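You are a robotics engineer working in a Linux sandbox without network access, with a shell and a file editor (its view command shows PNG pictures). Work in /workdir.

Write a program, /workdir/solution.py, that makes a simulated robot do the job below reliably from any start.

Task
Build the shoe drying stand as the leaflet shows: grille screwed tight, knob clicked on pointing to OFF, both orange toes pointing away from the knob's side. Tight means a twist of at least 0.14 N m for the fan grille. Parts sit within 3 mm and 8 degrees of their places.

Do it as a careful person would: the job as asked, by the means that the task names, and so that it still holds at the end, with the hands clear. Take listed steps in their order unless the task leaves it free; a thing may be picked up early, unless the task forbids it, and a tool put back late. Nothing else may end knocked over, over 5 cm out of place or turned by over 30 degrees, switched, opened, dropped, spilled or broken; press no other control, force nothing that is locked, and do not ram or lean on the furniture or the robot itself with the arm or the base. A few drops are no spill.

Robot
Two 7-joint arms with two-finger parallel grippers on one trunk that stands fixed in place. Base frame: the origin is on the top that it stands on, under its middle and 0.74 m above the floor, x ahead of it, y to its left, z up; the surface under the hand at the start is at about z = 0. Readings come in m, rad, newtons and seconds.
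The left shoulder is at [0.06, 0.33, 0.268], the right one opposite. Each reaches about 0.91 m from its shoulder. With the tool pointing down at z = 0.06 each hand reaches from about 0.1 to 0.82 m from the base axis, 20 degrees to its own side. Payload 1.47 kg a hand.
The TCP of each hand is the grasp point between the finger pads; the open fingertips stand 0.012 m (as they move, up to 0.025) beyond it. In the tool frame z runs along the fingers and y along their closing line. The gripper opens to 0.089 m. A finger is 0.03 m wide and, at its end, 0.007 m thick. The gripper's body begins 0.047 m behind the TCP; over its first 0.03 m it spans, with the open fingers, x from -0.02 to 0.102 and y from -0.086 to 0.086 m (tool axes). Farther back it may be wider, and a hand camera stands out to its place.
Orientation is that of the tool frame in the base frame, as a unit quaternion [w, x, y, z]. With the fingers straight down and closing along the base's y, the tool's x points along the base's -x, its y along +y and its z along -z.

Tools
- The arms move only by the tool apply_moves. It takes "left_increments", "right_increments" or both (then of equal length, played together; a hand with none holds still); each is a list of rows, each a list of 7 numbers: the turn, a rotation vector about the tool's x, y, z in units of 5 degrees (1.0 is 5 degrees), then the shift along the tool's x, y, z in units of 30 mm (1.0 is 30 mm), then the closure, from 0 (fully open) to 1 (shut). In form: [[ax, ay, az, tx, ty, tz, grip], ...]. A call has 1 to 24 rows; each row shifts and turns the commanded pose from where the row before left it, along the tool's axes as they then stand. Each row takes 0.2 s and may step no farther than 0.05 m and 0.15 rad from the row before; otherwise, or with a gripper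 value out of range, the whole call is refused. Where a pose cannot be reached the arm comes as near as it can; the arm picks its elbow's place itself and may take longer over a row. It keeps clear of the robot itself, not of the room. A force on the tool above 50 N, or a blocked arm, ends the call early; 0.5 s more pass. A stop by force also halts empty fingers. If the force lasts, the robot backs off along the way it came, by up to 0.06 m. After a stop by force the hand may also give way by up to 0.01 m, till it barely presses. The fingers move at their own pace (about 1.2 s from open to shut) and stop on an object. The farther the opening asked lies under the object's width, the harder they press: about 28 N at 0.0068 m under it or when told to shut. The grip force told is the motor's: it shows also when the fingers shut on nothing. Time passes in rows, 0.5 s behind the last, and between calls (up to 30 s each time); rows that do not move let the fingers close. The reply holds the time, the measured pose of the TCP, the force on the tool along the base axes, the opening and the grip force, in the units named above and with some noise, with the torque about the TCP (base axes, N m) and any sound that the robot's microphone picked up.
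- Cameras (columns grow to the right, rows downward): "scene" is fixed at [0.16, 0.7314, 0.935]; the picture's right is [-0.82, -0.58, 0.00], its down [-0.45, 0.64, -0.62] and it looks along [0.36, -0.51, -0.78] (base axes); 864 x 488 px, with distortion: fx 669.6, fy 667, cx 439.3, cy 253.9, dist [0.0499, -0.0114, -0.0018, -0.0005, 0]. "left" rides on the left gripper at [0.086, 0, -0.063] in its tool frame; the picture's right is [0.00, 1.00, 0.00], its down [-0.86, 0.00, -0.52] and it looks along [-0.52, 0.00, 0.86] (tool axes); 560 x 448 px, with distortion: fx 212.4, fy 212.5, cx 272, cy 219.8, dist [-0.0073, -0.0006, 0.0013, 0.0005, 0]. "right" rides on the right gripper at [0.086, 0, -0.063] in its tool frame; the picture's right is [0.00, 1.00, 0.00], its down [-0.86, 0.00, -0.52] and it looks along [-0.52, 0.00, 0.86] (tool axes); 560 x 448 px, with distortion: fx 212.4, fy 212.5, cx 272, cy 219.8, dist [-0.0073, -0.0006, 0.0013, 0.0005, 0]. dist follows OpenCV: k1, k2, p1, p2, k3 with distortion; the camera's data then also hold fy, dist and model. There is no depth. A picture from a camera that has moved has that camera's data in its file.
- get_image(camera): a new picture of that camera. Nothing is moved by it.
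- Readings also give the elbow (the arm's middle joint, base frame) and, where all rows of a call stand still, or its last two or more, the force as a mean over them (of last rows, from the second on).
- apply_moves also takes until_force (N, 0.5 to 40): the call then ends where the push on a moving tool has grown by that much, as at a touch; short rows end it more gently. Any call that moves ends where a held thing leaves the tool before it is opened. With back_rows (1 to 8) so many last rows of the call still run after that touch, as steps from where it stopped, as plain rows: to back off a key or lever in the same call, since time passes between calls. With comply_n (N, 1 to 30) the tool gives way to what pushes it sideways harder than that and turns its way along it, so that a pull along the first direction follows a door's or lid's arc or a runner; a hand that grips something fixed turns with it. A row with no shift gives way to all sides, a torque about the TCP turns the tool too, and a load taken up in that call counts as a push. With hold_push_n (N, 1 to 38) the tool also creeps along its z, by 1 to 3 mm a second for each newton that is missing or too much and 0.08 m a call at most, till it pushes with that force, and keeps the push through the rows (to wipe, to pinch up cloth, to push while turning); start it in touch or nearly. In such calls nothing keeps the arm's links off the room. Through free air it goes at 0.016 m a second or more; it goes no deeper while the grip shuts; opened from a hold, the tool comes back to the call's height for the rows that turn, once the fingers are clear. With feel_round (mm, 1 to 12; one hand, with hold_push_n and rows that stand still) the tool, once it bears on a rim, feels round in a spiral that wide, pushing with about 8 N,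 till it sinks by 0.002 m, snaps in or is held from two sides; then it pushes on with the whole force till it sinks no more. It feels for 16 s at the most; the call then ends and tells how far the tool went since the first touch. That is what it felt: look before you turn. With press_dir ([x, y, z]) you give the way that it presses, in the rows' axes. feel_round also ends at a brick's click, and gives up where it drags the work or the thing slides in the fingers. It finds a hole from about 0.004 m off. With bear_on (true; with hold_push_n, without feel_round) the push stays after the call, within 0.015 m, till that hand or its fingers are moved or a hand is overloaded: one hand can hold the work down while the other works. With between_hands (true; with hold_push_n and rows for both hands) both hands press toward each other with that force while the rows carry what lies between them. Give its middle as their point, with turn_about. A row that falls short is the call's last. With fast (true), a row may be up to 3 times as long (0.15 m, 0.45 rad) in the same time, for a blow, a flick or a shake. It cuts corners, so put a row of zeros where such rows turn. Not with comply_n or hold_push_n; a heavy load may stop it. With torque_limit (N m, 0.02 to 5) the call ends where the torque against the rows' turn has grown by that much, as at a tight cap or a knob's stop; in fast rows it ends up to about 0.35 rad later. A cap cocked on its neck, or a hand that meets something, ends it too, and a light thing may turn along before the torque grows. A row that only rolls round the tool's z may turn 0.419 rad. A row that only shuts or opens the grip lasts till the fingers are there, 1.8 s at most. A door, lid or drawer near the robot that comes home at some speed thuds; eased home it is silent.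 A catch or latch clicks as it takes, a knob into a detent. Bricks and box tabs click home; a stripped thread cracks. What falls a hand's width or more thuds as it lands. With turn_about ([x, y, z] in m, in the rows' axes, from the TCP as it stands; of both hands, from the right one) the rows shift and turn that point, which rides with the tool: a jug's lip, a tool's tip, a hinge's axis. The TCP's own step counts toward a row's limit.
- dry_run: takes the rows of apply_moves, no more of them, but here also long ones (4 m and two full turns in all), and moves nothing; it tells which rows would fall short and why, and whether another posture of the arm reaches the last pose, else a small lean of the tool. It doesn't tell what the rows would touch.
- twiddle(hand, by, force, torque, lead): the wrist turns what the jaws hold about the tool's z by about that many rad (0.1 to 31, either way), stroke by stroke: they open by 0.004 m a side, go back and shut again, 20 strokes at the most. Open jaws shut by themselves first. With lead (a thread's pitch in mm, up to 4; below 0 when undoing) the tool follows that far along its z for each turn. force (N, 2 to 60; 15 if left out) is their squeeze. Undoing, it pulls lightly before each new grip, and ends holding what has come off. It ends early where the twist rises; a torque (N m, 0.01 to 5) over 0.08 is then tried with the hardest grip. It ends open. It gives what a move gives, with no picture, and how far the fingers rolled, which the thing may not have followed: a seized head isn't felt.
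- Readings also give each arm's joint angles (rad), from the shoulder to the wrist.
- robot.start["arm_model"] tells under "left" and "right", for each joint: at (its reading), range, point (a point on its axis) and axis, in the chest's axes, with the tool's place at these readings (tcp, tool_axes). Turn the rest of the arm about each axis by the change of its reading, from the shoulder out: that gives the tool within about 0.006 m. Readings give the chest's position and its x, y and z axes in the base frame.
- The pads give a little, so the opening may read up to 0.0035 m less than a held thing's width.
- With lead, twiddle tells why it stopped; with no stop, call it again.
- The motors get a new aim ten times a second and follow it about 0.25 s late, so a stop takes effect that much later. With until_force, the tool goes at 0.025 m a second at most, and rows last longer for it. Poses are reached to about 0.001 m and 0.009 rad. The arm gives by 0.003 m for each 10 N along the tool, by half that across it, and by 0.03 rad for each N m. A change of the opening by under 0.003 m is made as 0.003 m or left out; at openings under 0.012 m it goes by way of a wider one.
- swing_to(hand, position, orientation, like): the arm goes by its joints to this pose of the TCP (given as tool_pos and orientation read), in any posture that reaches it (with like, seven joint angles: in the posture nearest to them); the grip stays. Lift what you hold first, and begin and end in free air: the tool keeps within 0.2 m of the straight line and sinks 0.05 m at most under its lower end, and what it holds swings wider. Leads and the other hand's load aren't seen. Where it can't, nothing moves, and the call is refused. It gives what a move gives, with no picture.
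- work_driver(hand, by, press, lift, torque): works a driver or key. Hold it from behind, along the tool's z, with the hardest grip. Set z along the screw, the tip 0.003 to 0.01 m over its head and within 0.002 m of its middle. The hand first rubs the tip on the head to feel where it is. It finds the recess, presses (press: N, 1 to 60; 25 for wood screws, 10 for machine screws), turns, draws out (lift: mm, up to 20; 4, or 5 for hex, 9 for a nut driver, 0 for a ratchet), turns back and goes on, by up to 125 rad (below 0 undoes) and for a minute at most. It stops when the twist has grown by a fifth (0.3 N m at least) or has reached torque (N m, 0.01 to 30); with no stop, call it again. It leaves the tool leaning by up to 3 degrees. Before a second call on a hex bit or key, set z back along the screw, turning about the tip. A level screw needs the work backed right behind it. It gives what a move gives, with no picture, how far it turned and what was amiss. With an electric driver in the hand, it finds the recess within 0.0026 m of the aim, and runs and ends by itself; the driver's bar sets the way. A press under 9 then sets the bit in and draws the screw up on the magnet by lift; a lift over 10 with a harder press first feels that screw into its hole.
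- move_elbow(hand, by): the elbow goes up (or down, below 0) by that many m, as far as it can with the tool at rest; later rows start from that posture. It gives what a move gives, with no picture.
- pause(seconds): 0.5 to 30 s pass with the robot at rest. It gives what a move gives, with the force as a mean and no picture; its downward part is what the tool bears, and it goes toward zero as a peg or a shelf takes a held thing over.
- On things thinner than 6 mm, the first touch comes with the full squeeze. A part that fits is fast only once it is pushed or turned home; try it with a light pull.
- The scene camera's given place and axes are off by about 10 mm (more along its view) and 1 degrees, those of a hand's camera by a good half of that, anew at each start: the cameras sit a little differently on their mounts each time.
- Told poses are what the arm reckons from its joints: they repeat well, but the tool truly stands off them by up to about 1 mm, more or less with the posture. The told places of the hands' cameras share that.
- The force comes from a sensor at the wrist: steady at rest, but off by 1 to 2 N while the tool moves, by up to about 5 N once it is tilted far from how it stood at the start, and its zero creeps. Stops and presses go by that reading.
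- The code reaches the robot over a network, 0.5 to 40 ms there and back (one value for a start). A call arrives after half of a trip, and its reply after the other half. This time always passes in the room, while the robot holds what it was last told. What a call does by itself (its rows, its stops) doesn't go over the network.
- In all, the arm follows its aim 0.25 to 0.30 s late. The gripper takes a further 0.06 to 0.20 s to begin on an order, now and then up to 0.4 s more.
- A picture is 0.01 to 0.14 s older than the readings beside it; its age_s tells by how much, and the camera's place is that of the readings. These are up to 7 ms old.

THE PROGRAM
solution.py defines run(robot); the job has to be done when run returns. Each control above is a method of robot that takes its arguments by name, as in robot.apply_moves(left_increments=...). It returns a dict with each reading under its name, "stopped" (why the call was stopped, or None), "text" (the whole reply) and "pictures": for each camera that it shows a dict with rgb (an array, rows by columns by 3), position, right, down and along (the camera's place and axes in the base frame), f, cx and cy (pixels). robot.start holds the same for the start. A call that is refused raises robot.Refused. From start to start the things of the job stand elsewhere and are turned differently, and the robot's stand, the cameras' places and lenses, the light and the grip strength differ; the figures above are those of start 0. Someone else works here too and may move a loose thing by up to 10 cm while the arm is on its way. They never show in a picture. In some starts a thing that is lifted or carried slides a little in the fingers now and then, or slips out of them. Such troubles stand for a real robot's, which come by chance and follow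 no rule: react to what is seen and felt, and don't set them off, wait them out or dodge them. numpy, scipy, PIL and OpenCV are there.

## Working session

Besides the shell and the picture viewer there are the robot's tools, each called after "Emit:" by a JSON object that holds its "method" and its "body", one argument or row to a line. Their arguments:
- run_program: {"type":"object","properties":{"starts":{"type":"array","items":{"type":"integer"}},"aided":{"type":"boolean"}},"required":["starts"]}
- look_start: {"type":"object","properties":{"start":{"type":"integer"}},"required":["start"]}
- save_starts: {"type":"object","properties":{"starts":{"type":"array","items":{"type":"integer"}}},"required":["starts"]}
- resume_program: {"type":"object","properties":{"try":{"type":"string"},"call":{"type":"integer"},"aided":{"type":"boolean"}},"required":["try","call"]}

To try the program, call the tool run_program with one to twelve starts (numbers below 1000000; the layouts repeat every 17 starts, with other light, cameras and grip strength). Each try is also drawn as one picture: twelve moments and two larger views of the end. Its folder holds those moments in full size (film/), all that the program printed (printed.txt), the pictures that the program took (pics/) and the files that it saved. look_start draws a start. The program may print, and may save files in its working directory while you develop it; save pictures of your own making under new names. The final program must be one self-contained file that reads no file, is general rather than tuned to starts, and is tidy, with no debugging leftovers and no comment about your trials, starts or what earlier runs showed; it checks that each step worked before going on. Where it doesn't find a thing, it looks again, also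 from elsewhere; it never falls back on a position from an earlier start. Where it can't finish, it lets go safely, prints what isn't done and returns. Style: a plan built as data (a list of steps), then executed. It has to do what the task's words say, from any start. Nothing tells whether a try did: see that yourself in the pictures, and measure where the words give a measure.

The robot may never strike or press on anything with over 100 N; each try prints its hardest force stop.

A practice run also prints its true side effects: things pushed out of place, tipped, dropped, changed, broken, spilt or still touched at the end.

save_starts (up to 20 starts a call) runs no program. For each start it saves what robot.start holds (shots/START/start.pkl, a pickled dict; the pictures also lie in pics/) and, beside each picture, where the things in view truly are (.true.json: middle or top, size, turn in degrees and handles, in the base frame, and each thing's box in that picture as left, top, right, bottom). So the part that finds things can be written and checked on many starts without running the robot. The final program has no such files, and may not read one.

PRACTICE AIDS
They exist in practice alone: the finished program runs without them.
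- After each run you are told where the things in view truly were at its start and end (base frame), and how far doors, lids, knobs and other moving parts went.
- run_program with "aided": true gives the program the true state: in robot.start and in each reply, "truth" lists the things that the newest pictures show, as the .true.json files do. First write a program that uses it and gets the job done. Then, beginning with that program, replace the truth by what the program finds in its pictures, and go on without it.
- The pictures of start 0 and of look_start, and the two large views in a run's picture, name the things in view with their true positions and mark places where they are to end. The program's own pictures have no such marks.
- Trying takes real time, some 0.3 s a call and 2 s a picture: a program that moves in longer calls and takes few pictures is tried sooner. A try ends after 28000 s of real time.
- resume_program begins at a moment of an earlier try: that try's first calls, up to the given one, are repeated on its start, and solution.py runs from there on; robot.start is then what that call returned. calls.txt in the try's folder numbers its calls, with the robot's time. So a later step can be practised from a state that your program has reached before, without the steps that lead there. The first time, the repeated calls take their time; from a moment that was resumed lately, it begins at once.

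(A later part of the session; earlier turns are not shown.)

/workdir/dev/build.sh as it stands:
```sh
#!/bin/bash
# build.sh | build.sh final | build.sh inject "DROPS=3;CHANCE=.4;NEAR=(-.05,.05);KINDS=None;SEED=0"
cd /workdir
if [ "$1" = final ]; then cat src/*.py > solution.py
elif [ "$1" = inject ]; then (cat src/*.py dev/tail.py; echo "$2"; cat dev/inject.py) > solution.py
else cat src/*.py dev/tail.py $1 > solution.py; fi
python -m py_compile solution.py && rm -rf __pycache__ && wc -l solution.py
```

Emit:
{"method": "run_program", "body": {
  "starts": [34,35,36,37,38,39]
}}

```text
start 34: the program ran to its end; ended at 736 s after 450 calls; force stops 0; side effects: none; picture: runs/028_start34/film.png
truly, at the start (base frame, m): drying stand base middle [0.504, 0.044, 0.039], turned -97.0 degrees; long air duct middle [0.301, 0.311, 0.048], turned 38.0 degrees; long air duct middle [0.218, -0.067, 0.048], turned 143.0 degrees; long air duct middle [0.503, 0.373, 0.048], turned -61.0 degrees; long air duct middle [0.246, -0.208, 0.048], turned 141.0 degrees; short air duct middle [0.447, 0.265, 0.036], turned 178.0 degrees; shoe nozzle middle [0.363, 0.02, 0.029], turned 158.0 degrees; glove paddle middle [0.584, 0.39, 0.04], turned -71.0 degrees; short air duct middle [0.448, -0.169, 0.036], turned -86.0 degrees; shoe nozzle middle [0.466, -0.321, 0.029], turned 21.0 degrees; glove paddle middle [0.334, -0.183, 0.04], turned -9.0 degrees; fan wheel middle [0.412, 0.41, 0.017], turned 48.0 degrees; odor filter middle [0.347, -0.09, 0.023], turned 68.0 degrees; fan grille middle [0.166, 0.112, 0.011], turned 49.0 degrees; timer knob middle [0.312, 0.119, 0.009], turned 160.0 degrees; leaflet middle [0.745, 0.439, 0.133], turned -88.0 degrees
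truly, at the end (base frame, m): drying stand base middle [0.505, 0.044, 0.039], turned -97.0 degrees; long air duct middle [0.558, 0.1, 0.1], turned -7.0 degrees; long air duct middle [0.449, -0.081, 0.1], turned 83.0 degrees; long air duct middle [0.48, 0.178, 0.1], turned -97.0 degrees; long air duct middle [0.543, -0.023, 0.1], turned 83.0 degrees; short air duct middle [0.542, -0.023, 0.168], turned 83.0 degrees; shoe nozzle middle [0.572, 0.098, 0.216], turned -97.0 degrees; glove paddle middle [0.48, 0.177, 0.172], turned -97.0 degrees; short air duct middle [0.558, 0.1, 0.168], turned -7.0 degrees; shoe nozzle middle [0.556, -0.025, 0.216], turned -97.0 degrees; glove paddle middle [0.448, -0.081, 0.172], turned 83.0 degrees; fan wheel middle [0.473, 0.048, 0.069], turned 8.0 degrees; odor filter middle [0.477, 0.119, 0.075], turned 83.0 degrees; fan grille middle [0.473, 0.048, 0.082], turned 14.0 degrees; timer knob middle [0.451, -0.02, 0.061], turned -97.0 degrees
The stand is built.

start 35: the program ran to its end; ended at 973 s after 565 calls; force stops 0; side effects: none; picture: runs/028_start35/film.png
truly, at the start (base frame, m): drying stand base middle [0.564, -0.054, 0.039], turned -91.0 degrees; long air duct middle [0.597, 0.277, 0.048], turned -13.0 degrees; long air duct middle [0.329, -0.096, 0.048], turned 147.0 degrees; long air duct middle [0.607, 0.366, 0.048], turned -63.0 degrees; long air duct middle [0.613, -0.374, 0.048], turned 39.0 degrees; short air duct middle [0.52, 0.186, 0.036], turned -15.0 degrees; shoe nozzle middle [0.383, 0.008, 0.029], turned 1.0 degrees; glove paddle middle [0.507, 0.296, 0.04], turned -89.0 degrees; short air duct middle [0.431, -0.462, 0.036], turned -151.0 degrees; shoe nozzle middle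 [0.39, -0.25, 0.029], turned -86.0 degrees; glove paddle middle [0.654, -0.284, 0.04], turned 70.0 degrees; fan wheel middle [0.756, -0.114, 0.017], turned 122.0 degrees; odor filter middle [0.621, 0.184, 0.023], turned 147.0 degrees; fan grille middle [0.406, 0.266, 0.011], turned 110.0 degrees; timer knob middle [0.501, -0.356, 0.009], turned 128.0 degrees
truly, at the end (base frame, m): drying stand base middle [0.564, -0.054, 0.039], turned -91.0 degrees; long air duct middle [0.611, 0.008, 0.1], turned -1.0 degrees; long air duct middle [0.521, -0.183, 0.1], turned 89.0 degrees; long air duct middle [0.526, 0.077, 0.1], turned -91.0 degrees; long air duct middle [0.608, -0.117, 0.1], turned -1.0 degrees; short air duct middle [0.611, 0.007, 0.168], turned -2.0 degrees; shoe nozzle middle [0.623, -0.117, 0.216], turned -92.0 degrees; glove paddle middle [0.526, 0.076, 0.172], turned -91.0 degrees; short air duct middle [0.608, -0.116, 0.168], turned -91.0 degrees; shoe nozzle middle [0.626, 0.007, 0.216], turned -92.0 degrees; glove paddle middle [0.52, -0.183, 0.172], turned 89.0 degrees; odor filter middle [0.53, 0.018, 0.075], turned 89.0 degrees; fan grille middle [0.532, -0.053, 0.082], turned 28.0 degrees; timer knob middle [0.517, -0.123, 0.061], turned -91.0 degrees
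Trouble at 'put the paddles on the front long ducts': the left arm stopped in row 6 (left hand): the held thing left the tool
The stand is built.

start 36: the program ran to its end; ended at 738 s after 464 calls; force stops 0; side effects: none; picture: runs/028_start36/film.png
truly, at the start (base frame, m): drying stand base middle [0.606, -0.025, 0.039], turned -88.0 degrees; long air duct middle [0.565, 0.358, 0.048], turned 48.0 degrees; long air duct middle [0.778, -0.128, 0.048], turned -165.0 degrees; long air duct middle [0.337, 0.296, 0.048], turned 44.0 degrees; long air duct middle [0.642, -0.24, 0.048], turned -127.0 degrees; short air duct middle [0.728, 0.25, 0.036], turned -154.0 degrees; shoe nozzle middle [0.615, 0.244, 0.029], turned -100.0 degrees; glove paddle middle [0.389, 0.148, 0.04], turned 16.0 degrees; short air duct middle [0.703, -0.413, 0.036], turned -41.0 degrees; shoe nozzle middle [0.563, -0.267, 0.029], turned -166.0 degrees; glove paddle middle [0.36, -0.326, 0.04], turned 77.0 degrees; fan wheel middle [0.442, 0.069, 0.017], turned -108.0 degrees; odor filter middle [0.626, -0.339, 0.023], turned -105.0 degrees; fan grille middle [0.288, -0.074, 0.011], turned 149.0 degrees; timer knob middle [0.47, -0.05, 0.009], turned 98.0 degrees
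truly, at the end (base frame, m): drying stand base middle [0.585, -0.027, 0.039], turned -89.0 degrees; long air duct middle [0.543, 0.102, 0.1], turned 91.0 degrees; long air duct middle [0.546, -0.158, 0.1], turned -179.0 degrees; long air duct middle [0.63, 0.035, 0.1], turned 90.0 degrees; long air duct middle [0.631, -0.089, 0.1], turned -180.0 degrees; short air duct middle [0.63, 0.036, 0.168], turned -90.0 degrees; shoe nozzle middle [0.644, 0.036, 0.216], turned -90.0 degrees; glove paddle middle [0.543, 0.103, 0.172], turned -89.0 degrees; short air duct middle [0.631, -0.088, 0.168], turned 0.0 degrees; shoe nozzle middle [0.645, -0.088, 0.216], turned -90.0 degrees; glove paddle middle [0.546, -0.158, 0.172], turned 91.0 degrees; fan wheel middle [0.553, -0.028, 0.069], turned -111.0 degrees; odor filter middle [0.548, 0.044, 0.075], turned -90.0 degrees; fan grille middle [0.553, -0.028, 0.082], turned 116.0 degrees; timer knob middle [0.541, -0.098, 0.061], turned -92.0 degrees
The stand is built.

start 37: the program ran to its end; ended at 738 s after 457 calls; force stops 0; side effects: none; picture: runs/028_start37/film.png
truly, at the start (base frame, m): drying stand base middle [0.49, 0.05, 0.039], turned -90.0 degrees; long air duct middle [0.66, -0.021, 0.048], turned -147.0 degrees; long air duct middle [0.471, -0.164, 0.048], turned -87.0 degrees; long air duct middle [0.351, 0.2, 0.048], turned 124.0 degrees; long air duct middle [0.346, -0.033, 0.048], turned 80.0 degrees; short air duct middle [0.305, 0.325, 0.036], turned -13.0 degrees; shoe nozzle middle [0.222, 0.135, 0.029], turned -157.0 degrees; glove paddle middle [0.551, 0.44, 0.04], turned -171.0 degrees; short air duct middle [0.467, -0.25, 0.036], turned 173.0 degrees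; shoe nozzle middle [0.72, -0.14, 0.029], turned -26.0 degrees; glove paddle middle [0.617, -0.131, 0.04], turned -151.0 degrees; fan wheel middle [0.326, 0.397, 0.017], turned -64.0 degrees; odor filter middle [0.256, -0.195, 0.023], turned 58.0 degrees; fan grille middle [0.445, 0.356, 0.011], turned 115.0 degrees; timer knob middle [0.324, -0.307, 0.009], turned 16.0 degrees
truly, at the end (base frame, m): drying stand base middle [0.49, 0.05, 0.039], turned -90.0 degrees; long air duct middle [0.535, -0.013, 0.1], turned 180.0 degrees; long air duct middle [0.536, 0.111, 0.1], turned 0.0 degrees; long air duct middle [0.45, 0.18, 0.1], turned 90.0 degrees; long air duct middle [0.449, -0.08, 0.1], turned 0.0 degrees; short air duct middle [0.536, 0.111, 0.168], turned 0.0 degrees; shoe nozzle middle [0.55, 0.111, 0.216], turned -90.0 degrees; glove paddle middle [0.448, -0.079, 0.172], turned 90.0 degrees; short air duct middle [0.535, -0.013, 0.168], turned 180.0 degrees; shoe nozzle middle [0.549, -0.013, 0.216], turned -90.0 degrees; glove paddle middle [0.449, 0.179, 0.172], turned -90.0 degrees; fan wheel middle [0.457, 0.05, 0.069], turned -120.0 degrees; odor filter middle [0.454, 0.121, 0.075], turned 90.0 degrees; fan grille middle [0.458, 0.05, 0.082], turned 67.0 degrees; timer knob middle [0.444, -0.02, 0.061], turned -91.0 degrees
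The stand is built.

start 38: the program ran to its end; ended at 777 s after 503 calls; force stops 0; side effects: none; picture: runs/028_start38/film.png
truly, at the start (base frame, m): drying stand base middle [0.748, -0.189, 0.039], turned -132.0 degrees; long air duct middle [0.319, 0.074, 0.048], turned -1.0 degrees; long air duct middle [0.5, 0.046, 0.048], turned 155.0 degrees; long air duct middle [0.507, 0.223, 0.048], turned -5.0 degrees; long air duct middle [0.423, -0.169, 0.048], turned 132.0 degrees; short air duct middle [0.443, 0.096, 0.036], turned -177.0 degrees; shoe nozzle middle [0.54, 0.363, 0.029], turned -93.0 degrees; glove paddle middle [0.701, 0.189, 0.04], turned -128.0 degrees; short air duct middle [0.466, -0.361, 0.036], turned 124.0 degrees; shoe nozzle middle [0.516, -0.025, 0.029], turned 119.0 degrees; glove paddle middle [0.502, -0.178, 0.04], turned 5.0 degrees; fan wheel middle [0.356, -0.053, 0.017], turned 5.0 degrees; odor filter middle [0.42, -0.293, 0.023], turned -125.0 degrees; fan grille middle [0.324, -0.14, 0.011], turned 107.0 degrees; timer knob middle [0.464, 0.152, 0.009], turned 52.0 degrees
truly, at the end (base frame, m): drying stand base middle [0.598, -0.175, 0.039], turned -115.0 degrees; long air duct middle [0.612, -0.251, 0.1], turned -116.0 degrees; long air duct middle [0.665, -0.139, 0.1], turned 64.0 degrees; long air duct middle [0.617, -0.041, 0.1], turned -26.0 degrees; long air duct middle [0.505, -0.275, 0.1], turned 64.0 degrees; short air duct middle [0.612, -0.251, 0.168], turned 64.0 degrees; shoe nozzle middle [0.624, -0.257, 0.216], turned -116.0 degrees; glove paddle middle [0.617, -0.041, 0.172], turned 64.0 degrees; short air duct middle [0.665, -0.14, 0.168], turned 154.0 degrees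; shoe nozzle middle [0.677, -0.146, 0.216], turned -116.0 degrees; glove paddle middle [0.505, -0.275, 0.172], turned 64.0 degrees; fan wheel middle [0.568, -0.162, 0.069], turned -32.0 degrees; odor filter middle [0.596, -0.095, 0.075], turned -115.0 degrees; fan grille middle [0.569, -0.162, 0.082], turned 90.0 degrees; timer knob middle [0.527, -0.219, 0.061], turned -116.0 degrees
Trouble at 'have the base within reach': the base is not where it was
The stand is built.

start 39: the program ran to its end; ended at 1002 s after 595 calls; force stops 0; side effects: none; picture: runs/028_start39/film.png
truly, at the start (base frame, m): drying stand base middle [0.587, 0.062, 0.039], turned -89.0 degrees; long air duct middle [0.727, 0.343, 0.048], turned 166.0 degrees; long air duct middle [0.726, -0.099, 0.048], turned -117.0 degrees; long air duct middle [0.733, 0.075, 0.048], turned -47.0 degrees; long air duct middle [0.451, -0.126, 0.048], turned -4.0 degrees; short air duct middle [0.408, 0.435, 0.036], turned 138.0 degrees; shoe nozzle middle [0.439, -0.028, 0.029], turned 53.0 degrees; glove paddle middle [0.536, 0.289, 0.04], turned -155.0 degrees; short air duct middle [0.766, -0.376, 0.036], turned 62.0 degrees; shoe nozzle middle [0.757, -0.209, 0.029], turned -60.0 degrees; glove paddle middle [0.505, -0.273, 0.04], turned -45.0 degrees; fan wheel middle [0.402, 0.253, 0.017], turned 22.0 degrees; odor filter middle [0.303, -0.022, 0.023], turned -45.0 degrees; fan grille middle [0.43, -0.192, 0.011], turned 88.0 degrees; timer knob middle [0.416, 0.141, 0.009], turned -173.0 degrees
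truly, at the end (base frame, m): drying stand base middle [0.574, 0.032, 0.039], turned -86.0 degrees; long air duct middle [0.616, 0.097, 0.1], turned 94.0 degrees; long air duct middle [0.624, -0.027, 0.1], turned -176.0 degrees; long air duct middle [0.525, 0.159, 0.1], turned 4.0 degrees; long air duct middle [0.543, -0.101, 0.1], turned 4.0 degrees; short air duct middle [0.615, 0.097, 0.168], turned 94.0 degrees; shoe nozzle middle [0.629, 0.098, 0.216], turned -86.0 degrees; glove paddle middle [0.525, 0.159, 0.172], turned 94.0 degrees; short air duct middle [0.623, -0.027, 0.168], turned 94.0 degrees; shoe nozzle middle [0.637, -0.027, 0.216], turned -86.0 degrees; glove paddle middle [0.542, -0.101, 0.172], turned 94.0 degrees; fan wheel middle [0.542, 0.03, 0.069], turned 22.0 degrees; odor filter middle [0.534, 0.102, 0.076], turned -86.0 degrees; fan grille middle [0.542, 0.03, 0.082], turned 147.0 degrees; timer knob middle [0.534, -0.041, 0.061], turned -85.0 degrees
Trouble at 'put the short ducts on the rear long ducts': the right arm stopped in row 4 (right hand): the held thing left the tool
Trouble at 'put the short ducts on the rear long ducts': the right arm stopped in row 15 (right hand): the held thing left the tool
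The stand is built.
```

```bash
cd /workdir && cp solution.py dev/final_028.py && ls runs/028_start35 runs/028_start35/film | head -50 && head -c 1500 runs/028_start35/calls.txt && grep -n -i -E "twiddle" runs/028_start3*/calls.txt | cut -c1-250
```

```text
runs/028_start35:
calls.txt
film
film.png
pics
printed.txt
solution.py

runs/028_start35/film:
00_0s.png
01_39s.png
02_63s.png
03_110s.png
04_160s.png
05_199s.png
06_326s.png
07_408s.png
08_561s.png
09_786s.png
10_873s.png
11_973s.png
1 0.9 s apply_moves
2 5.1 s apply_moves
3 6.0 s apply_moves
4 7.0 s apply_moves
5 7.0 s get_image
6 9.6 s apply_moves
7 9.6 s get_image
8 12.6 s apply_moves
9 12.6 s get_image
10 14.6 s apply_moves
11 14.6 s get_image
12 17.6 s apply_moves
13 17.6 s get_image
14 19.6 s apply_moves
15 20.4 s apply_moves
16 20.4 s get_image
17 24.4 s apply_moves
18 28.2 s apply_moves
19 28.2 s get_image
20 29.0 s apply_moves
21 33.5 s apply_moves
22 34.3 s apply_moves
23 37.6 s apply_moves
24 39.1 s swing_to
25 41.2 s apply_moves
26 42.0 s apply_moves
27 42.0 s get_image
28 44.6 s apply_moves
29 44.6 s get_image
30 47.6 s apply_moves
31 47.6 s get_image
32 49.8 s apply_moves
33 49.8 s get_image
34 52.7 s apply_moves
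35 52.7 s get_image
36 54.7 s apply_moves
37 55.5 s apply_moves
38 55.5 s get_image
39 59.5 s apply_moves
40 63.2 s apply_moves
41 63.2 s get_image
42 79.7 s apply_moves
43 82.3 s apply_moves
44 85.2 s swing_to
45 85.2 s dry_run
46 85.2 s dry_run
47 89.2 s apply_moves
48 91.5 s apply_moves
49 93.0 s apply_moves
50 93.0 s get_image
51 96.0 s apply_moves
52 97.3 s apply_moves
53 97.3 s get_image
54 98.7 s apply_moves
55 99.9 s apply_moves
56 104.0 s apply_moves
57 105.2 s apply_moves
58 105.2 s get_image
59 107.0 s apply_moves
60 108.9 s apply_moves
61 110.1 s apply_moves
62 111.8 s apply_moves
63 111.8 s get_image
64 112.1 s dry_run
65 112.1 s dry_run
66 113.1 s apply_moves
67 114.2 s apply_moves
68 115.2 s apply_moves
69 115.9 s apply_moves
70 115.9 s get_image
71 118.0 s apply_moveruns/028_start34/calls.txt:107:107 219.0 s twiddle
runs/028_start35/calls.txt:133:133 261.1 s twiddle
runs/028_start36/calls.txt:132:132 250.8 s twiddle
runs/028_start37/calls.txt:106:106 214.0 s twiddle
runs/028_start38/calls.txt:190:190 340.3 s twiddle
runs/028_start39/calls.txt:144:144 268.8 s twiddle
```

View /workdir/runs/028_start35/film.png

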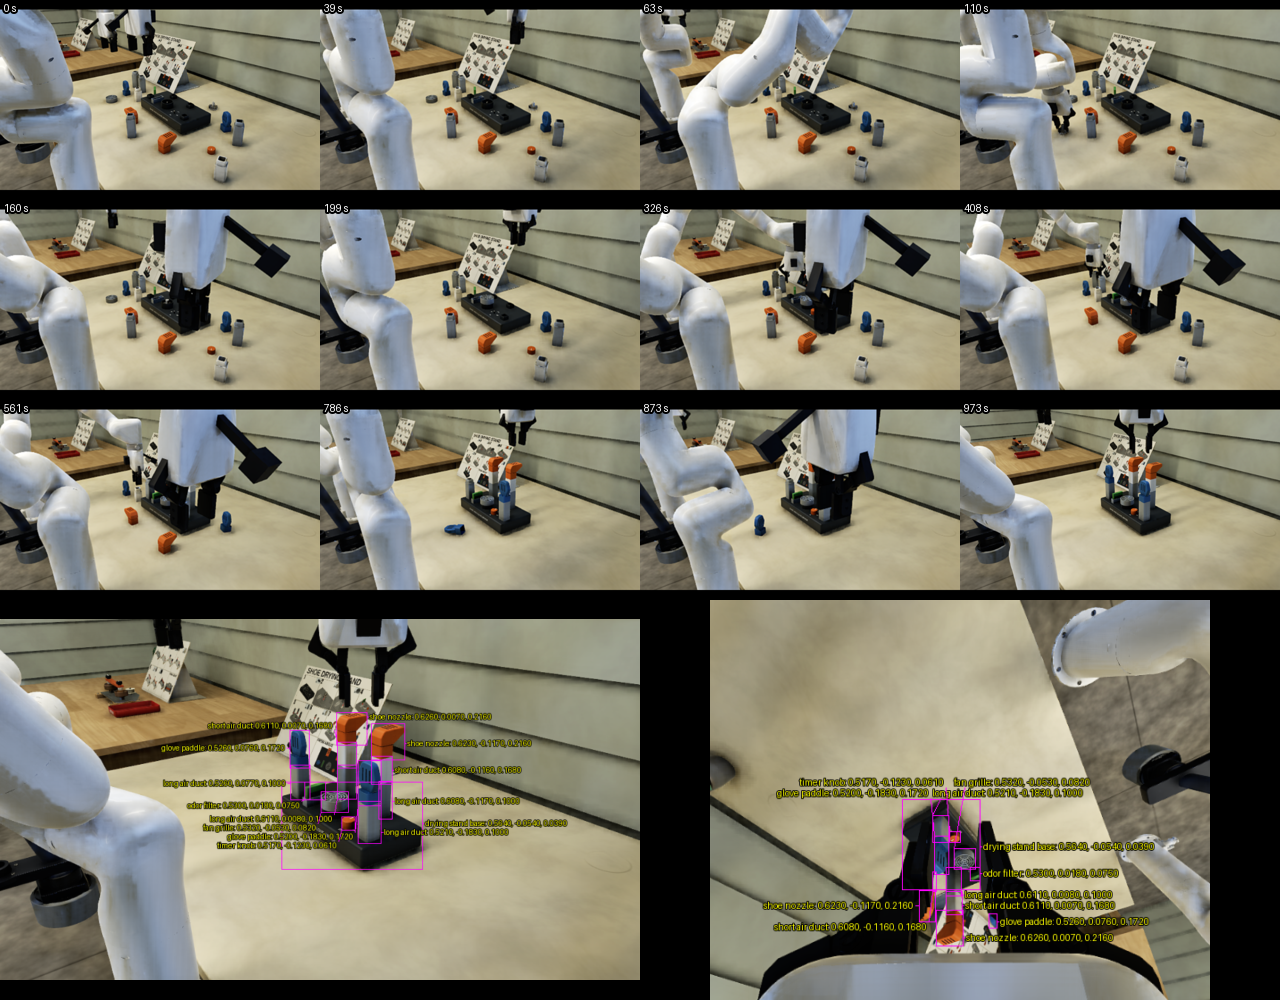

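```bash
cd /workdir && dev/build.sh
```

```text
2289 solution.py
```

Emit:
{"method": "run_program", "body": {
  "starts": [108,109,110,111,112,113,114,115,116,117,118],
  "aided": true
}}

```text
start 108: the program ran to its end; ended at 1053 s after 644 calls; force stops 0; side effects: none; picture: runs/029_start108/film.png
truly, at the start (base frame, m): drying stand base middle [0.612, 0.025, 0.039], turned -93.0 degrees; long air duct middle [0.504, 0.296, 0.048], turned 66.0 degrees; long air duct middle [0.779, -0.304, 0.048], turned 145.0 degrees; long air duct middle [0.356, 0.315, 0.048], turned 51.0 degrees; long air duct middle [0.859, -0.156, 0.048], turned -134.0 degrees; short air duct middle [0.453, 0.364, 0.036], turned 159.0 degrees; shoe nozzle middle [0.476, 0.153, 0.029], turned 21.0 degrees; glove paddle middle [0.655, 0.343, 0.04], turned 175.0 degrees; short air duct middle [0.807, -0.033, 0.036], turned 153.0 degrees; shoe nozzle middle [0.409, -0.225, 0.029], turned -82.0 degrees; glove paddle middle [0.683, -0.198, 0.04], turned -154.0 degrees; fan wheel middle [0.759, 0.142, 0.017], turned 41.0 degrees; odor filter middle [0.59, -0.288, 0.023], turned 122.0 degrees; fan grille middle [0.405, 0.03, 0.011], turned 74.0 degrees; timer knob middle [0.414, -0.09, 0.009], turned 171.0 degrees
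truly, at the end (base frame, m): drying stand base middle [0.591, 0.019, 0.039], turned -92.0 degrees; long air duct middle [0.555, 0.151, 0.1], turned 89.0 degrees; long air duct middle [0.635, -0.045, 0.1], turned 178.0 degrees; long air duct middle [0.639, 0.08, 0.1], turned 88.0 degrees; long air duct middle [0.546, -0.11, 0.1], turned 178.0 degrees; short air duct middle [0.638, 0.08, 0.168], turned 178.0 degrees; shoe nozzle middle [0.652, 0.08, 0.216], turned -92.0 degrees; glove paddle middle [0.555, 0.151, 0.172], turned 89.0 degrees; short air duct middle [0.635, -0.044, 0.168], turned -2.0 degrees; shoe nozzle middle [0.649, -0.045, 0.216], turned -92.0 degrees; glove paddle middle [0.546, -0.11, 0.172], turned -92.0 degrees; fan wheel middle [0.559, 0.02, 0.069], turned 32.0 degrees; odor filter middle [0.557, 0.092, 0.075], turned 88.0 degrees; fan grille middle [0.559, 0.02, 0.082], turned 125.0 degrees; timer knob middle [0.544, -0.049, 0.061], turned -90.0 degrees
Trouble at 'set the knob on its shaft': the base is not where it was
Trouble at 'put the filter in its slot': the right arm stopped in row 4 (right hand): the held thing left the tool
The stand is built.
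CHECK worst 1.8 mm 2 deg
elbow 0.32 t=1053 cpu 72s calls 643 pics 118

start 109: the program ran to its end; ended at 853 s after 538 calls; force stops 0; side effects: none; picture: runs/029_start109/film.png
truly, at the start (base frame, m): drying stand base middle [0.455, -0.272, 0.039], turned 118.0 degrees; long air duct middle [0.383, 0.067, 0.048], turned 146.0 degrees; long air duct middle [0.275, -0.424, 0.048], turned 133.0 degrees; long air duct middle [0.712, 0.194, 0.048], turned -57.0 degrees; long air duct middle [0.149, -0.22, 0.048], turned 171.0 degrees; short air duct middle [0.614, 0.122, 0.036], turned -82.0 degrees; shoe nozzle middle [0.587, -0.107, 0.029], turned -144.0 degrees; glove paddle middle [0.398, -0.005, 0.04], turned -117.0 degrees; short air duct middle [0.238, -0.305, 0.036], turned 139.0 degrees; shoe nozzle middle [0.198, -0.116, 0.029], turned -123.0 degrees; glove paddle middle [0.268, -0.064, 0.04], turned 28.0 degrees; fan wheel middle [0.633, 0.041, 0.017], turned 13.0 degrees; odor filter middle [0.5, 0.052, 0.023], turned 42.0 degrees; fan grille middle [0.292, 0.101, 0.011], turned 132.0 degrees; timer knob middle [0.168, -0.389, 0.009], turned 2.0 degrees
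truly, at the end (base frame, m): drying stand base middle [0.456, -0.273, 0.039], turned 118.0 degrees; long air duct middle [0.43, -0.139, 0.1], turned 117.0 degrees; long air duct middle [0.552, -0.369, 0.1], turned -152.0 degrees; long air duct middle [0.386, -0.239, 0.1], turned -62.0 degrees; long air duct middle [0.444, -0.349, 0.1], turned 118.0 degrees; short air duct middle [0.386, -0.239, 0.168], turned -152.0 degrees; shoe nozzle middle [0.431, -0.356, 0.216], turned 118.0 degrees; glove paddle middle [0.43, -0.139, 0.172], turned -63.0 degrees; short air duct middle [0.444, -0.349, 0.168], turned -62.0 degrees; shoe nozzle middle [0.373, -0.246, 0.216], turned 118.0 degrees; glove paddle middle [0.552, -0.368, 0.172], turned 118.0 degrees; fan wheel middle [0.484, -0.257, 0.069], turned -8.0 degrees; odor filter middle [0.521, -0.319, 0.075], turned 118.0 degrees; fan grille middle [0.484, -0.258, 0.082], turned 39.0 degrees; timer knob middle [0.463, -0.19, 0.061], turned 119.0 degrees
Trouble at 'put the long ducts on the base': the left arm stopped in row 8 (left hand): the held thing left the tool
The stand is built.
CHECK worst 1.1 mm 1 deg
elbow 0.37 t=853 cpu 54s calls 537 pics 97

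start 110: the program ran to its end; ended at 1003 s after 609 calls; force stops 0; side effects: none; picture: runs/029_start110/film.png
truly, at the start (base frame, m): drying stand base middle [0.647, 0.006, 0.039], turned -91.0 degrees; long air duct middle [0.422, 0.136, 0.048], turned -129.0 degrees; long air duct middle [0.719, -0.23, 0.048], turned -179.0 degrees; long air duct middle [0.828, -0.001, 0.048], turned 100.0 degrees; long air duct middle [0.659, -0.283, 0.048], turned 93.0 degrees; short air duct middle [0.703, 0.365, 0.036], turned -42.0 degrees; shoe nozzle middle [0.571, 0.237, 0.029], turned -37.0 degrees; glove paddle middle [0.762, 0.211, 0.04], turned 86.0 degrees; short air duct middle [0.524, -0.296, 0.036], turned 175.0 degrees; shoe nozzle middle [0.776, -0.366, 0.029], turned -132.0 degrees; glove paddle middle [0.497, -0.055, 0.04], turned -75.0 degrees; fan wheel middle [0.352, 0.121, 0.017], turned -24.0 degrees; odor filter middle [0.446, -0.139, 0.023], turned -131.0 degrees; fan grille middle [0.474, 0.05, 0.011], turned 61.0 degrees; timer knob middle [0.613, -0.223, 0.009], turned 142.0 degrees
truly, at the end (base frame, m): drying stand base middle [0.59, -0.005, 0.039], turned -94.0 degrees; long air duct middle [0.559, 0.128, 0.1], turned -94.0 degrees; long air duct middle [0.64, 0.054, 0.1], turned 176.0 degrees; long air duct middle [0.632, -0.07, 0.1], turned 86.0 degrees; long air duct middle [0.541, -0.132, 0.1], turned 85.0 degrees; short air duct middle [0.64, 0.054, 0.168], turned -4.0 degrees; shoe nozzle middle [0.654, 0.054, 0.216], turned -94.0 degrees; glove paddle middle [0.541, -0.132, 0.172], turned -95.0 degrees; short air duct middle [0.632, -0.071, 0.168], turned 176.0 degrees; shoe nozzle middle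 [0.646, -0.072, 0.216], turned -94.0 degrees; glove paddle middle [0.559, 0.128, 0.172], turned -94.0 degrees; fan wheel middle [0.558, -0.003, 0.069], turned -155.0 degrees; odor filter middle [0.559, 0.069, 0.075], turned -94.0 degrees; fan grille middle [0.558, -0.003, 0.082], turned -70.0 degrees; timer knob middle [0.541, -0.072, 0.061], turned -91.0 degrees
Trouble at 'have the base within reach': the base is not where it was
Trouble at 'check the stand': the short duct does not sit rightly
Trouble at 'put the short ducts on the rear long ducts': the left arm fell short
Trouble at 'find the base and all parts': the left arm fell short
The stand is built.
CHECK worst 1.4 mm 3 deg
elbow 0.35 t=1003 cpu 96s calls 608 pics 116

start 111: the program ran to its end; ended at 795 s after 502 calls; force stops 0; side effects: none; picture: runs/029_start111/film.png
truly, at the start (base frame, m): drying stand base middle [0.541, -0.04, 0.039], turned -88.0 degrees; long air duct middle [0.386, -0.067, 0.048], turned 64.0 degrees; long air duct middle [0.681, -0.157, 0.048], turned 25.0 degrees; long air duct middle [0.524, 0.359, 0.048], turned -80.0 degrees; long air duct middle [0.516, -0.452, 0.048], turned 28.0 degrees; short air duct middle [0.348, 0.142, 0.036], turned -9.0 degrees; shoe nozzle middle [0.649, 0.181, 0.029], turned -84.0 degrees; glove paddle middle [0.544, 0.199, 0.04], turned -125.0 degrees; short air duct middle [0.465, -0.3, 0.036], turned 12.0 degrees; shoe nozzle middle [0.694, -0.316, 0.029], turned -69.0 degrees; glove paddle middle [0.433, -0.437, 0.04], turned -31.0 degrees; fan wheel middle [0.4, 0.067, 0.017], turned 13.0 degrees; odor filter middle [0.429, -0.221, 0.023], turned 6.0 degrees; fan grille middle [0.709, -0.024, 0.011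], turned 65.0 degrees; timer knob middle [0.346, -0.147, 0.009], turned -126.0 degrees
truly, at the end (base frame, m): drying stand base middle [0.541, -0.04, 0.039], turned -88.0 degrees; long air duct middle [0.506, -0.171, 0.1], turned 2.0 degrees; long air duct middle [0.585, 0.024, 0.1], turned 2.0 degrees; long air duct middle [0.496, 0.089, 0.1], turned -88.0 degrees; long air duct middle [0.589, -0.1, 0.1], turned 2.0 degrees; short air duct middle [0.585, 0.023, 0.168], turned 92.0 degrees; shoe nozzle middle [0.599, 0.024, 0.216], turned -88.0 degrees; glove paddle middle [0.505, -0.171, 0.172], turned 92.0 degrees; short air duct middle [0.589, -0.1, 0.168], turned 2.0 degrees; shoe nozzle middle [0.603, -0.1, 0.216], turned -88.0 degrees; glove paddle middle [0.496, 0.088, 0.172], turned 92.0 degrees; fan wheel middle [0.509, -0.041, 0.069], turned 14.0 degrees; odor filter middle [0.503, 0.03, 0.075], turned 92.0 degrees; fan grille middle [0.509, -0.041, 0.082], turned -24.0 degrees; timer knob middle [0.499, -0.112, 0.061], turned -87.0 degrees
Trouble at 'lay out the parts that are hard to get at': the grille is not where it was
The stand is built.
CHECK worst 0.9 mm 1 deg
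elbow 0.38 t=795 cpu 45s calls 501 pics 91

start 112: the program ran to its end; ended at 910 s after 560 calls; force stops 0; side effects: none; picture: runs/029_start112/film.png
truly, at the start (base frame, m): drying stand base middle [0.636, 0.043, 0.039], turned -94.0 degrees; long air duct middle [0.552, 0.365, 0.048], turned 17.0 degrees; long air duct middle [0.661, -0.391, 0.048], turned -151.0 degrees; long air duct middle [0.511, 0.451, 0.048], turned 17.0 degrees; long air duct middle [0.481, -0.048, 0.048], turned -156.0 degrees; short air duct middle [0.436, 0.312, 0.036], turned -69.0 degrees; shoe nozzle middle [0.707, 0.392, 0.029], turned 123.0 degrees; glove paddle middle [0.574, 0.25, 0.04], turned -158.0 degrees; short air duct middle [0.546, -0.195, 0.036], turned 100.0 degrees; shoe nozzle middle [0.465, -0.307, 0.029], turned 127.0 degrees; glove paddle middle [0.413, -0.174, 0.04], turned 30.0 degrees; fan wheel middle [0.388, 0.122, 0.017], turned -151.0 degrees; odor filter middle [0.78, -0.082, 0.023], turned 110.0 degrees; fan grille middle [0.399, -0.021, 0.011], turned 142.0 degrees; timer knob middle [0.695, -0.266, 0.009], turned 35.0 degrees
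truly, at the end (base frame, m): drying stand base middle [0.586, 0.035, 0.039], turned -92.0 degrees; long air duct middle [0.634, 0.096, 0.1], turned -3.0 degrees; long air duct middle [0.629, -0.028, 0.1], turned 87.0 degrees; long air duct middle [0.551, 0.167, 0.1], turned -2.0 degrees; long air duct middle [0.54, -0.093, 0.1], turned 178.0 degrees; short air duct middle [0.634, 0.096, 0.168], turned -93.0 degrees; shoe nozzle middle [0.648, 0.096, 0.216], turned -93.0 degrees; glove paddle middle [0.551, 0.168, 0.172], turned 88.0 degrees; short air duct middle [0.63, -0.028, 0.168], turned 177.0 degrees; shoe nozzle middle [0.644, -0.029, 0.216], turned -93.0 degrees; glove paddle middle [0.54, -0.092, 0.172], turned 88.0 degrees; fan wheel middle [0.554, 0.037, 0.069], turned -153.0 degrees; odor filter middle [0.553, 0.109, 0.075], turned 87.0 degrees; fan grille middle [0.554, 0.037, 0.082], turned 62.0 degrees; timer knob middle [0.538, -0.033, 0.061], turned -91.0 degrees
Trouble at 'put the long ducts on the base': the right arm stopped in row 9 (right hand): the held thing left the tool
The stand is built.
CHECK worst 2.1 mm 1 deg
elbow 0.38 t=910 cpu 56s calls 559 pics 99

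start 113: the program ran to its end; ended at 933 s after 592 calls; force stops 0; side effects: none; picture: runs/029_start113/film.png
truly, at the start (base frame, m): drying stand base middle [0.752, -0.074, 0.039], turned -2.0 degrees; long air duct middle [0.533, 0.141, 0.048], turned -39.0 degrees; long air duct middle [0.788, -0.252, 0.048], turned 156.0 degrees; long air duct middle [0.458, 0.142, 0.048], turned -54.0 degrees; long air duct middle [0.315, -0.299, 0.048], turned -63.0 degrees; short air duct middle [0.344, 0.168, 0.036], turned 113.0 degrees; shoe nozzle middle [0.583, 0.067, 0.029], turned 65.0 degrees; glove paddle middle [0.499, 0.314, 0.04], turned 83.0 degrees; short air duct middle [0.718, -0.232, 0.036], turned 26.0 degrees; shoe nozzle middle [0.348, -0.028, 0.029], turned 35.0 degrees; glove paddle middle [0.624, -0.352, 0.04], turned 35.0 degrees; fan wheel middle [0.59, 0.258, 0.017], turned -67.0 degrees; odor filter middle [0.313, -0.157, 0.023], turned -173.0 degrees; fan grille middle [0.45, -0.047, 0.011], turned -23.0 degrees; timer knob middle [0.618, -0.233, 0.009], turned 124.0 degrees; leaflet middle [0.795, 0.339, 0.133], turned -90.0 degrees
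truly, at the end (base frame, m): drying stand base middle [0.557, -0.083, 0.039], turned -11.0 degrees; long air duct middle [0.505, -0.026, 0.1], turned -11.0 degrees; long air duct middle [0.627, -0.05, 0.1], turned 169.0 degrees; long air duct middle [0.422, -0.097, 0.1], turned -11.0 degrees; long air duct middle [0.676, -0.148, 0.1], turned -101.0 degrees; short air duct middle [0.505, -0.026, 0.168], turned 169.0 degrees; shoe nozzle middle [0.629, -0.036, 0.216], turned -11.0 degrees; glove paddle middle [0.676, -0.148, 0.172], turned -11.0 degrees; short air duct middle [0.627, -0.05, 0.168], turned 79.0 degrees; shoe nozzle middle [0.507, -0.012, 0.216], turned -11.0 degrees; glove paddle middle [0.421, -0.098, 0.172], turned -10.0 degrees; fan wheel middle [0.551, -0.115, 0.069], turned -94.0 degrees; odor filter middle [0.479, -0.104, 0.076], turned 169.0 degrees; fan grille middle [0.551, -0.115, 0.082], turned -37.0 degrees; timer knob middle [0.617, -0.141, 0.061], turned -14.0 degrees
The stand is built.
CHECK worst 1.4 mm 3 deg
elbow 0.39 t=933 cpu 51s calls 591 pics 105

start 114: the program ran to its end; ended at 1195 s after 703 calls; force stops 0; side effects: none; picture: runs/029_start114/film.png
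truly, at the start (base frame, m): drying stand base middle [0.722, -0.148, 0.039], turned 179.0 degrees; long air duct middle [0.541, 0.109, 0.048], turned 99.0 degrees; long air duct middle [0.361, -0.062, 0.048], turned 72.0 degrees; long air duct middle [0.638, 0.206, 0.048], turned 24.0 degrees; long air duct middle [0.78, -0.309, 0.048], turned -94.0 degrees; short air duct middle [0.283, 0.082, 0.036], turned -40.0 degrees; shoe nozzle middle [0.753, 0.378, 0.029], turned -162.0 degrees; glove paddle middle [0.633, 0.3, 0.04], turned 95.0 degrees; short air duct middle [0.489, -0.188, 0.036], turned -55.0 degrees; shoe nozzle middle [0.459, -0.338, 0.029], turned -122.0 degrees; glove paddle middle [0.271, -0.184, 0.04], turned -96.0 degrees; fan wheel middle [0.479, 0.101, 0.017], turned 81.0 degrees; odor filter middle [0.396, -0.207, 0.023], turned 78.0 degrees; fan grille middle [0.549, 0.01, 0.011], turned 102.0 degrees; timer knob middle [0.46, -0.069, 0.009], turned 110.0 degrees
truly, at the end (base frame, m): drying stand base middle [0.564, -0.186, 0.039], turned -175.0 degrees; long air duct middle [0.63, -0.227, 0.1], turned 95.0 degrees; long air duct middle [0.431, -0.157, 0.1], turned 5.0 degrees; long air duct middle [0.69, -0.136, 0.1], turned -85.0 degrees; long air duct middle [0.506, -0.237, 0.1], turned -85.0 degrees; short air duct middle [0.629, -0.226, 0.168], turned -86.0 degrees; shoe nozzle middle [0.63, -0.24, 0.216], turned -176.0 degrees; glove paddle middle [0.69, -0.136, 0.172], turned -176.0 degrees; short air duct middle [0.506, -0.237, 0.168], turned -85.0 degrees; shoe nozzle middle [0.507, -0.252, 0.216], turned -175.0 degrees; glove paddle middle [0.431, -0.157, 0.172], turned -175.0 degrees; fan wheel middle [0.562, -0.154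, 0.069], turned -58.0 degrees; odor filter middle [0.633, -0.144, 0.076], turned -175.0 degrees; fan grille middle [0.562, -0.154, 0.082], turned -15.0 degrees; timer knob middle [0.491, -0.146, 0.061], turned -178.0 degrees
Trouble at 'put the paddles on the front long ducts': the left arm stopped in row 10 (left hand): the held thing left the tool
The stand is built.
CHECK worst 1.4 mm 3 deg
elbow 0.30 t=1195 cpu 118s calls 702 pics 127

start 115: the program ran to its end; ended at 1016 s after 635 calls; force stops 0; side effects: none; picture: runs/029_start115/film.png
truly, at the start (base frame, m): drying stand base middle [0.683, -0.03, 0.039], turned -92.0 degrees; long air duct middle [0.853, 0.047, 0.048], turned -122.0 degrees; long air duct middle [0.847, -0.116, 0.048], turned -86.0 degrees; long air duct middle [0.584, 0.355, 0.048], turned 66.0 degrees; long air duct middle [0.844, -0.195, 0.048], turned 136.0 degrees; short air duct middle [0.523, 0.075, 0.036], turned 23.0 degrees; shoe nozzle middle [0.735, 0.375, 0.029], turned -170.0 degrees; glove paddle middle [0.717, 0.229, 0.04], turned -79.0 degrees; short air duct middle [0.918, -0.173, 0.036], turned -106.0 degrees; shoe nozzle middle [0.703, -0.36, 0.029], turned 170.0 degrees; glove paddle middle [0.623, -0.488, 0.04], turned -117.0 degrees; fan wheel middle [0.637, 0.275, 0.017], turned -61.0 degrees; odor filter middle [0.702, -0.262, 0.023], turned 106.0 degrees; fan grille middle [0.542, -0.008, 0.011], turned 160.0 degrees; timer knob middle [0.571, -0.253, 0.009], turned -57.0 degrees
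truly, at the end (base frame, m): drying stand base middle [0.597, -0.002, 0.039], turned -98.0 degrees; long air duct middle [0.539, -0.126, 0.1], turned 172.0 degrees; long air duct middle [0.576, 0.132, 0.1], turned -8.0 degrees; long air duct middle [0.651, 0.052, 0.1], turned 82.0 degrees; long air duct middle [0.634, -0.071, 0.1], turned 82.0 degrees; short air duct middle [0.651, 0.053, 0.168], turned 82.0 degrees; shoe nozzle middle [0.665, 0.051, 0.216], turned -98.0 degrees; glove paddle middle [0.576, 0.132, 0.172], turned -98.0 degrees; short air duct middle [0.634, -0.071, 0.168], turned -98.0 degrees; shoe nozzle middle [0.648, -0.073, 0.216], turned -99.0 degrees; glove paddle middle [0.539, -0.126, 0.172], turned -98.0 degrees; fan wheel middle [0.565, 0.002, 0.069], turned -21.0 degrees; odor filter middle [0.571, 0.074, 0.075], turned 81.0 degrees; fan grille middle [0.566, 0.002, 0.082], turned 111.0 degrees; timer knob middle [0.543, -0.065, 0.061], turned -96.0 degrees
The stand is built.
CHECK worst 1.3 mm 2 deg
elbow 0.29 t=1016 cpu 50s calls 634 pics 108

start 116: the program ran to its end; ended at 995 s after 605 calls; force stops 0; side effects: none; picture: runs/029_start116/film.png
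truly, at the start (base frame, m): drying stand base middle [0.693, -0.014, 0.039], turned -89.0 degrees; long air duct middle [0.664, 0.238, 0.048], turned 53.0 degrees; long air duct middle [0.57, -0.436, 0.048], turned 42.0 degrees; long air duct middle [0.716, 0.327, 0.048], turned 65.0 degrees; long air duct middle [0.695, -0.226, 0.048], turned 139.0 degrees; short air duct middle [0.558, 0.354, 0.036], turned -49.0 degrees; shoe nozzle middle [0.552, -0.154, 0.029], turned -165.0 degrees; glove paddle middle [0.518, 0.18, 0.04], turned 152.0 degrees; short air duct middle [0.496, -0.348, 0.036], turned 59.0 degrees; shoe nozzle middle [0.835, -0.051, 0.029], turned -29.0 degrees; glove paddle middle [0.479, -0.222, 0.04], turned 69.0 degrees; fan wheel middle [0.543, 0.285, 0.017], turned 87.0 degrees; odor filter middle [0.578, 0.19, 0.023], turned -17.0 degrees; fan grille middle [0.476, 0.073, 0.011], turned -20.0 degrees; timer knob middle [0.568, 0.041, 0.009], turned 121.0 degrees
truly, at the end (base frame, m): drying stand base middle [0.574, -0.02, 0.039], turned -94.0 degrees; long air duct middle [0.542, 0.112, 0.1], turned 86.0 degrees; long air duct middle [0.525, -0.147, 0.1], turned 86.0 degrees; long air duct middle [0.623, 0.038, 0.1], turned -4.0 degrees; long air duct middle [0.615, -0.085, 0.1], turned 86.0 degrees; short air duct middle [0.624, 0.038, 0.168], turned -94.0 degrees; shoe nozzle middle [0.638, 0.037, 0.216], turned -94.0 degrees; glove paddle middle [0.542, 0.113, 0.172], turned 86.0 degrees; short air duct middle [0.615, -0.086, 0.168], turned 86.0 degrees; shoe nozzle middle [0.629, -0.086, 0.216], turned -94.0 degrees; glove paddle middle [0.524, -0.147, 0.172], turned -94.0 degrees; fan wheel middle [0.542, -0.018, 0.069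], turned 113.0 degrees; odor filter middle [0.542, 0.054, 0.075], turned -94.0 degrees; fan grille middle [0.542, -0.018, 0.082], turned 27.0 degrees; timer knob middle [0.524, -0.087, 0.061], turned -94.0 degrees
The stand is built.
CHECK worst 1.4 mm 1 deg
elbow 0.31 t=995 cpu 55s calls 604 pics 103

start 117: the program ran to its end; ended at 993 s after 601 calls; force stops 0; side effects: none; picture: runs/029_start117/film.png
truly, at the start (base frame, m): drying stand base middle [0.631, -0.01, 0.039], turned -9.0 degrees; long air duct middle [0.555, 0.38, 0.048], turned -7.0 degrees; long air duct middle [0.295, -0.01, 0.048], turned -55.0 degrees; long air duct middle [0.44, 0.375, 0.048], turned -81.0 degrees; long air duct middle [0.569, -0.162, 0.048], turned 133.0 degrees; short air duct middle [0.414, 0.095, 0.036], turned -172.0 degrees; shoe nozzle middle [0.379, 0.289, 0.029], turned -147.0 degrees; glove paddle middle [0.231, 0.062, 0.04], turned -85.0 degrees; short air duct middle [0.777, -0.161, 0.036], turned 143.0 degrees; shoe nozzle middle [0.341, -0.34, 0.029], turned 85.0 degrees; glove paddle middle [0.337, -0.105, 0.04], turned -173.0 degrees; fan wheel middle [0.396, 0.191, 0.017], turned 1.0 degrees; odor filter middle [0.682, -0.184, 0.023], turned 55.0 degrees; fan grille middle [0.523, 0.191, 0.011], turned -68.0 degrees; timer knob middle [0.418, -0.037, 0.009], turned 130.0 degrees
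truly, at the end (base frame, m): drying stand base middle [0.543, -0.013, 0.039], turned -20.0 degrees; long air duct middle [0.407, -0.007, 0.1], turned -20.0 degrees; long air duct middle [0.5, 0.051, 0.1], turned -20.0 degrees; long air duct middle [0.617, 0.009, 0.1], turned -110.0 degrees; long air duct middle [0.652, -0.095, 0.1], turned 70.0 degrees; short air duct middle [0.5, 0.051, 0.168], turned -109.0 degrees; shoe nozzle middle [0.504, 0.064, 0.216], turned -19.0 degrees; glove paddle middle [0.407, -0.006, 0.172], turned -20.0 degrees; short air duct middle [0.617, 0.008, 0.168], turned 160.0 degrees; shoe nozzle middle [0.622, 0.022, 0.216], turned -20.0 degrees; glove paddle middle [0.652, -0.095, 0.172], turned 160.0 degrees; fan wheel middle [0.532, -0.043, 0.069], turned -14.0 degrees; odor filter middle [0.464, -0.023, 0.075], turned 160.0 degrees; fan grille middle [0.533, -0.043, 0.082], turned -83.0 degrees; timer knob middle [0.594, -0.079, 0.061], turned -21.0 degrees
Trouble at 'put the long ducts on the base': the long duct slipped out
The stand is built.
CHECK worst 1.5 mm 1 deg
elbow 0.39 t=993 cpu 99s calls 600 pics 115

start 118: the program ran to its end; ended at 1180 s after 696 calls; force stops 0; side effects: none; picture: runs/029_start118/film.png
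truly, at the start (base frame, m): drying stand base middle [0.695, 0.06, 0.039], turned -90.0 degrees; long air duct middle [0.549, 0.146, 0.048], turned -49.0 degrees; long air duct middle [0.555, -0.22, 0.048], turned 64.0 degrees; long air duct middle [0.67, 0.303, 0.048], turned 46.0 degrees; long air duct middle [0.893, -0.075, 0.048], turned -24.0 degrees; short air duct middle [0.602, 0.441, 0.036], turned 3.0 degrees; shoe nozzle middle [0.672, 0.451, 0.029], turned 29.0 degrees; glove paddle middle [0.769, 0.348, 0.04], turned 0.0 degrees; short air duct middle [0.746, -0.229, 0.036], turned 42.0 degrees; shoe nozzle middle [0.614, -0.331, 0.029], turned 135.0 degrees; glove paddle middle [0.872, -0.185, 0.04], turned 104.0 degrees; fan wheel middle [0.406, 0.14, 0.017], turned -95.0 degrees; odor filter middle [0.789, 0.273, 0.023], turned -122.0 degrees; fan grille middle [0.556, -0.142, 0.011], turned 70.0 degrees; timer knob middle [0.572, 0.046, 0.009], turned 58.0 degrees
truly, at the end (base frame, m): drying stand base middle [0.577, 0.095, 0.039], turned -90.0 degrees; long air duct middle [0.537, 0.225, 0.1], turned 0.0 degrees; long air duct middle [0.538, -0.035, 0.1], turned 90.0 degrees; long air duct middle [0.623, 0.157, 0.1], turned 0.0 degrees; long air duct middle [0.624, 0.033, 0.1], turned 0.0 degrees; short air duct middle [0.623, 0.157, 0.168], turned 0.0 degrees; shoe nozzle middle [0.637, 0.157, 0.216], turned -90.0 degrees; glove paddle middle [0.536, 0.225, 0.172], turned -90.0 degrees; short air duct middle [0.624, 0.034, 0.168], turned 0.0 degrees; shoe nozzle middle [0.639, 0.034, 0.216], turned -90.0 degrees; glove paddle middle [0.537, -0.034, 0.172], turned 90.0 degrees; fan wheel middle [0.545, 0.095, 0.069], turned -56.0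 degrees; odor filter middle [0.542, 0.168, 0.075], turned 90.0 degrees; fan grille middle [0.545, 0.095, 0.082], turned 75.0 degrees; timer knob middle [0.533, 0.025, 0.061], turned -92.0 degrees
Trouble at 'have the base within reach': the left arm stopped in row 6 (left hand): the held thing left the tool
Trouble at 'lay out the parts that are hard to get at': the nozzle is not where it was
The stand is built.
CHECK worst 2.1 mm 2 deg
elbow 0.29 t=1180 cpu 112s calls 695 pics 119
```

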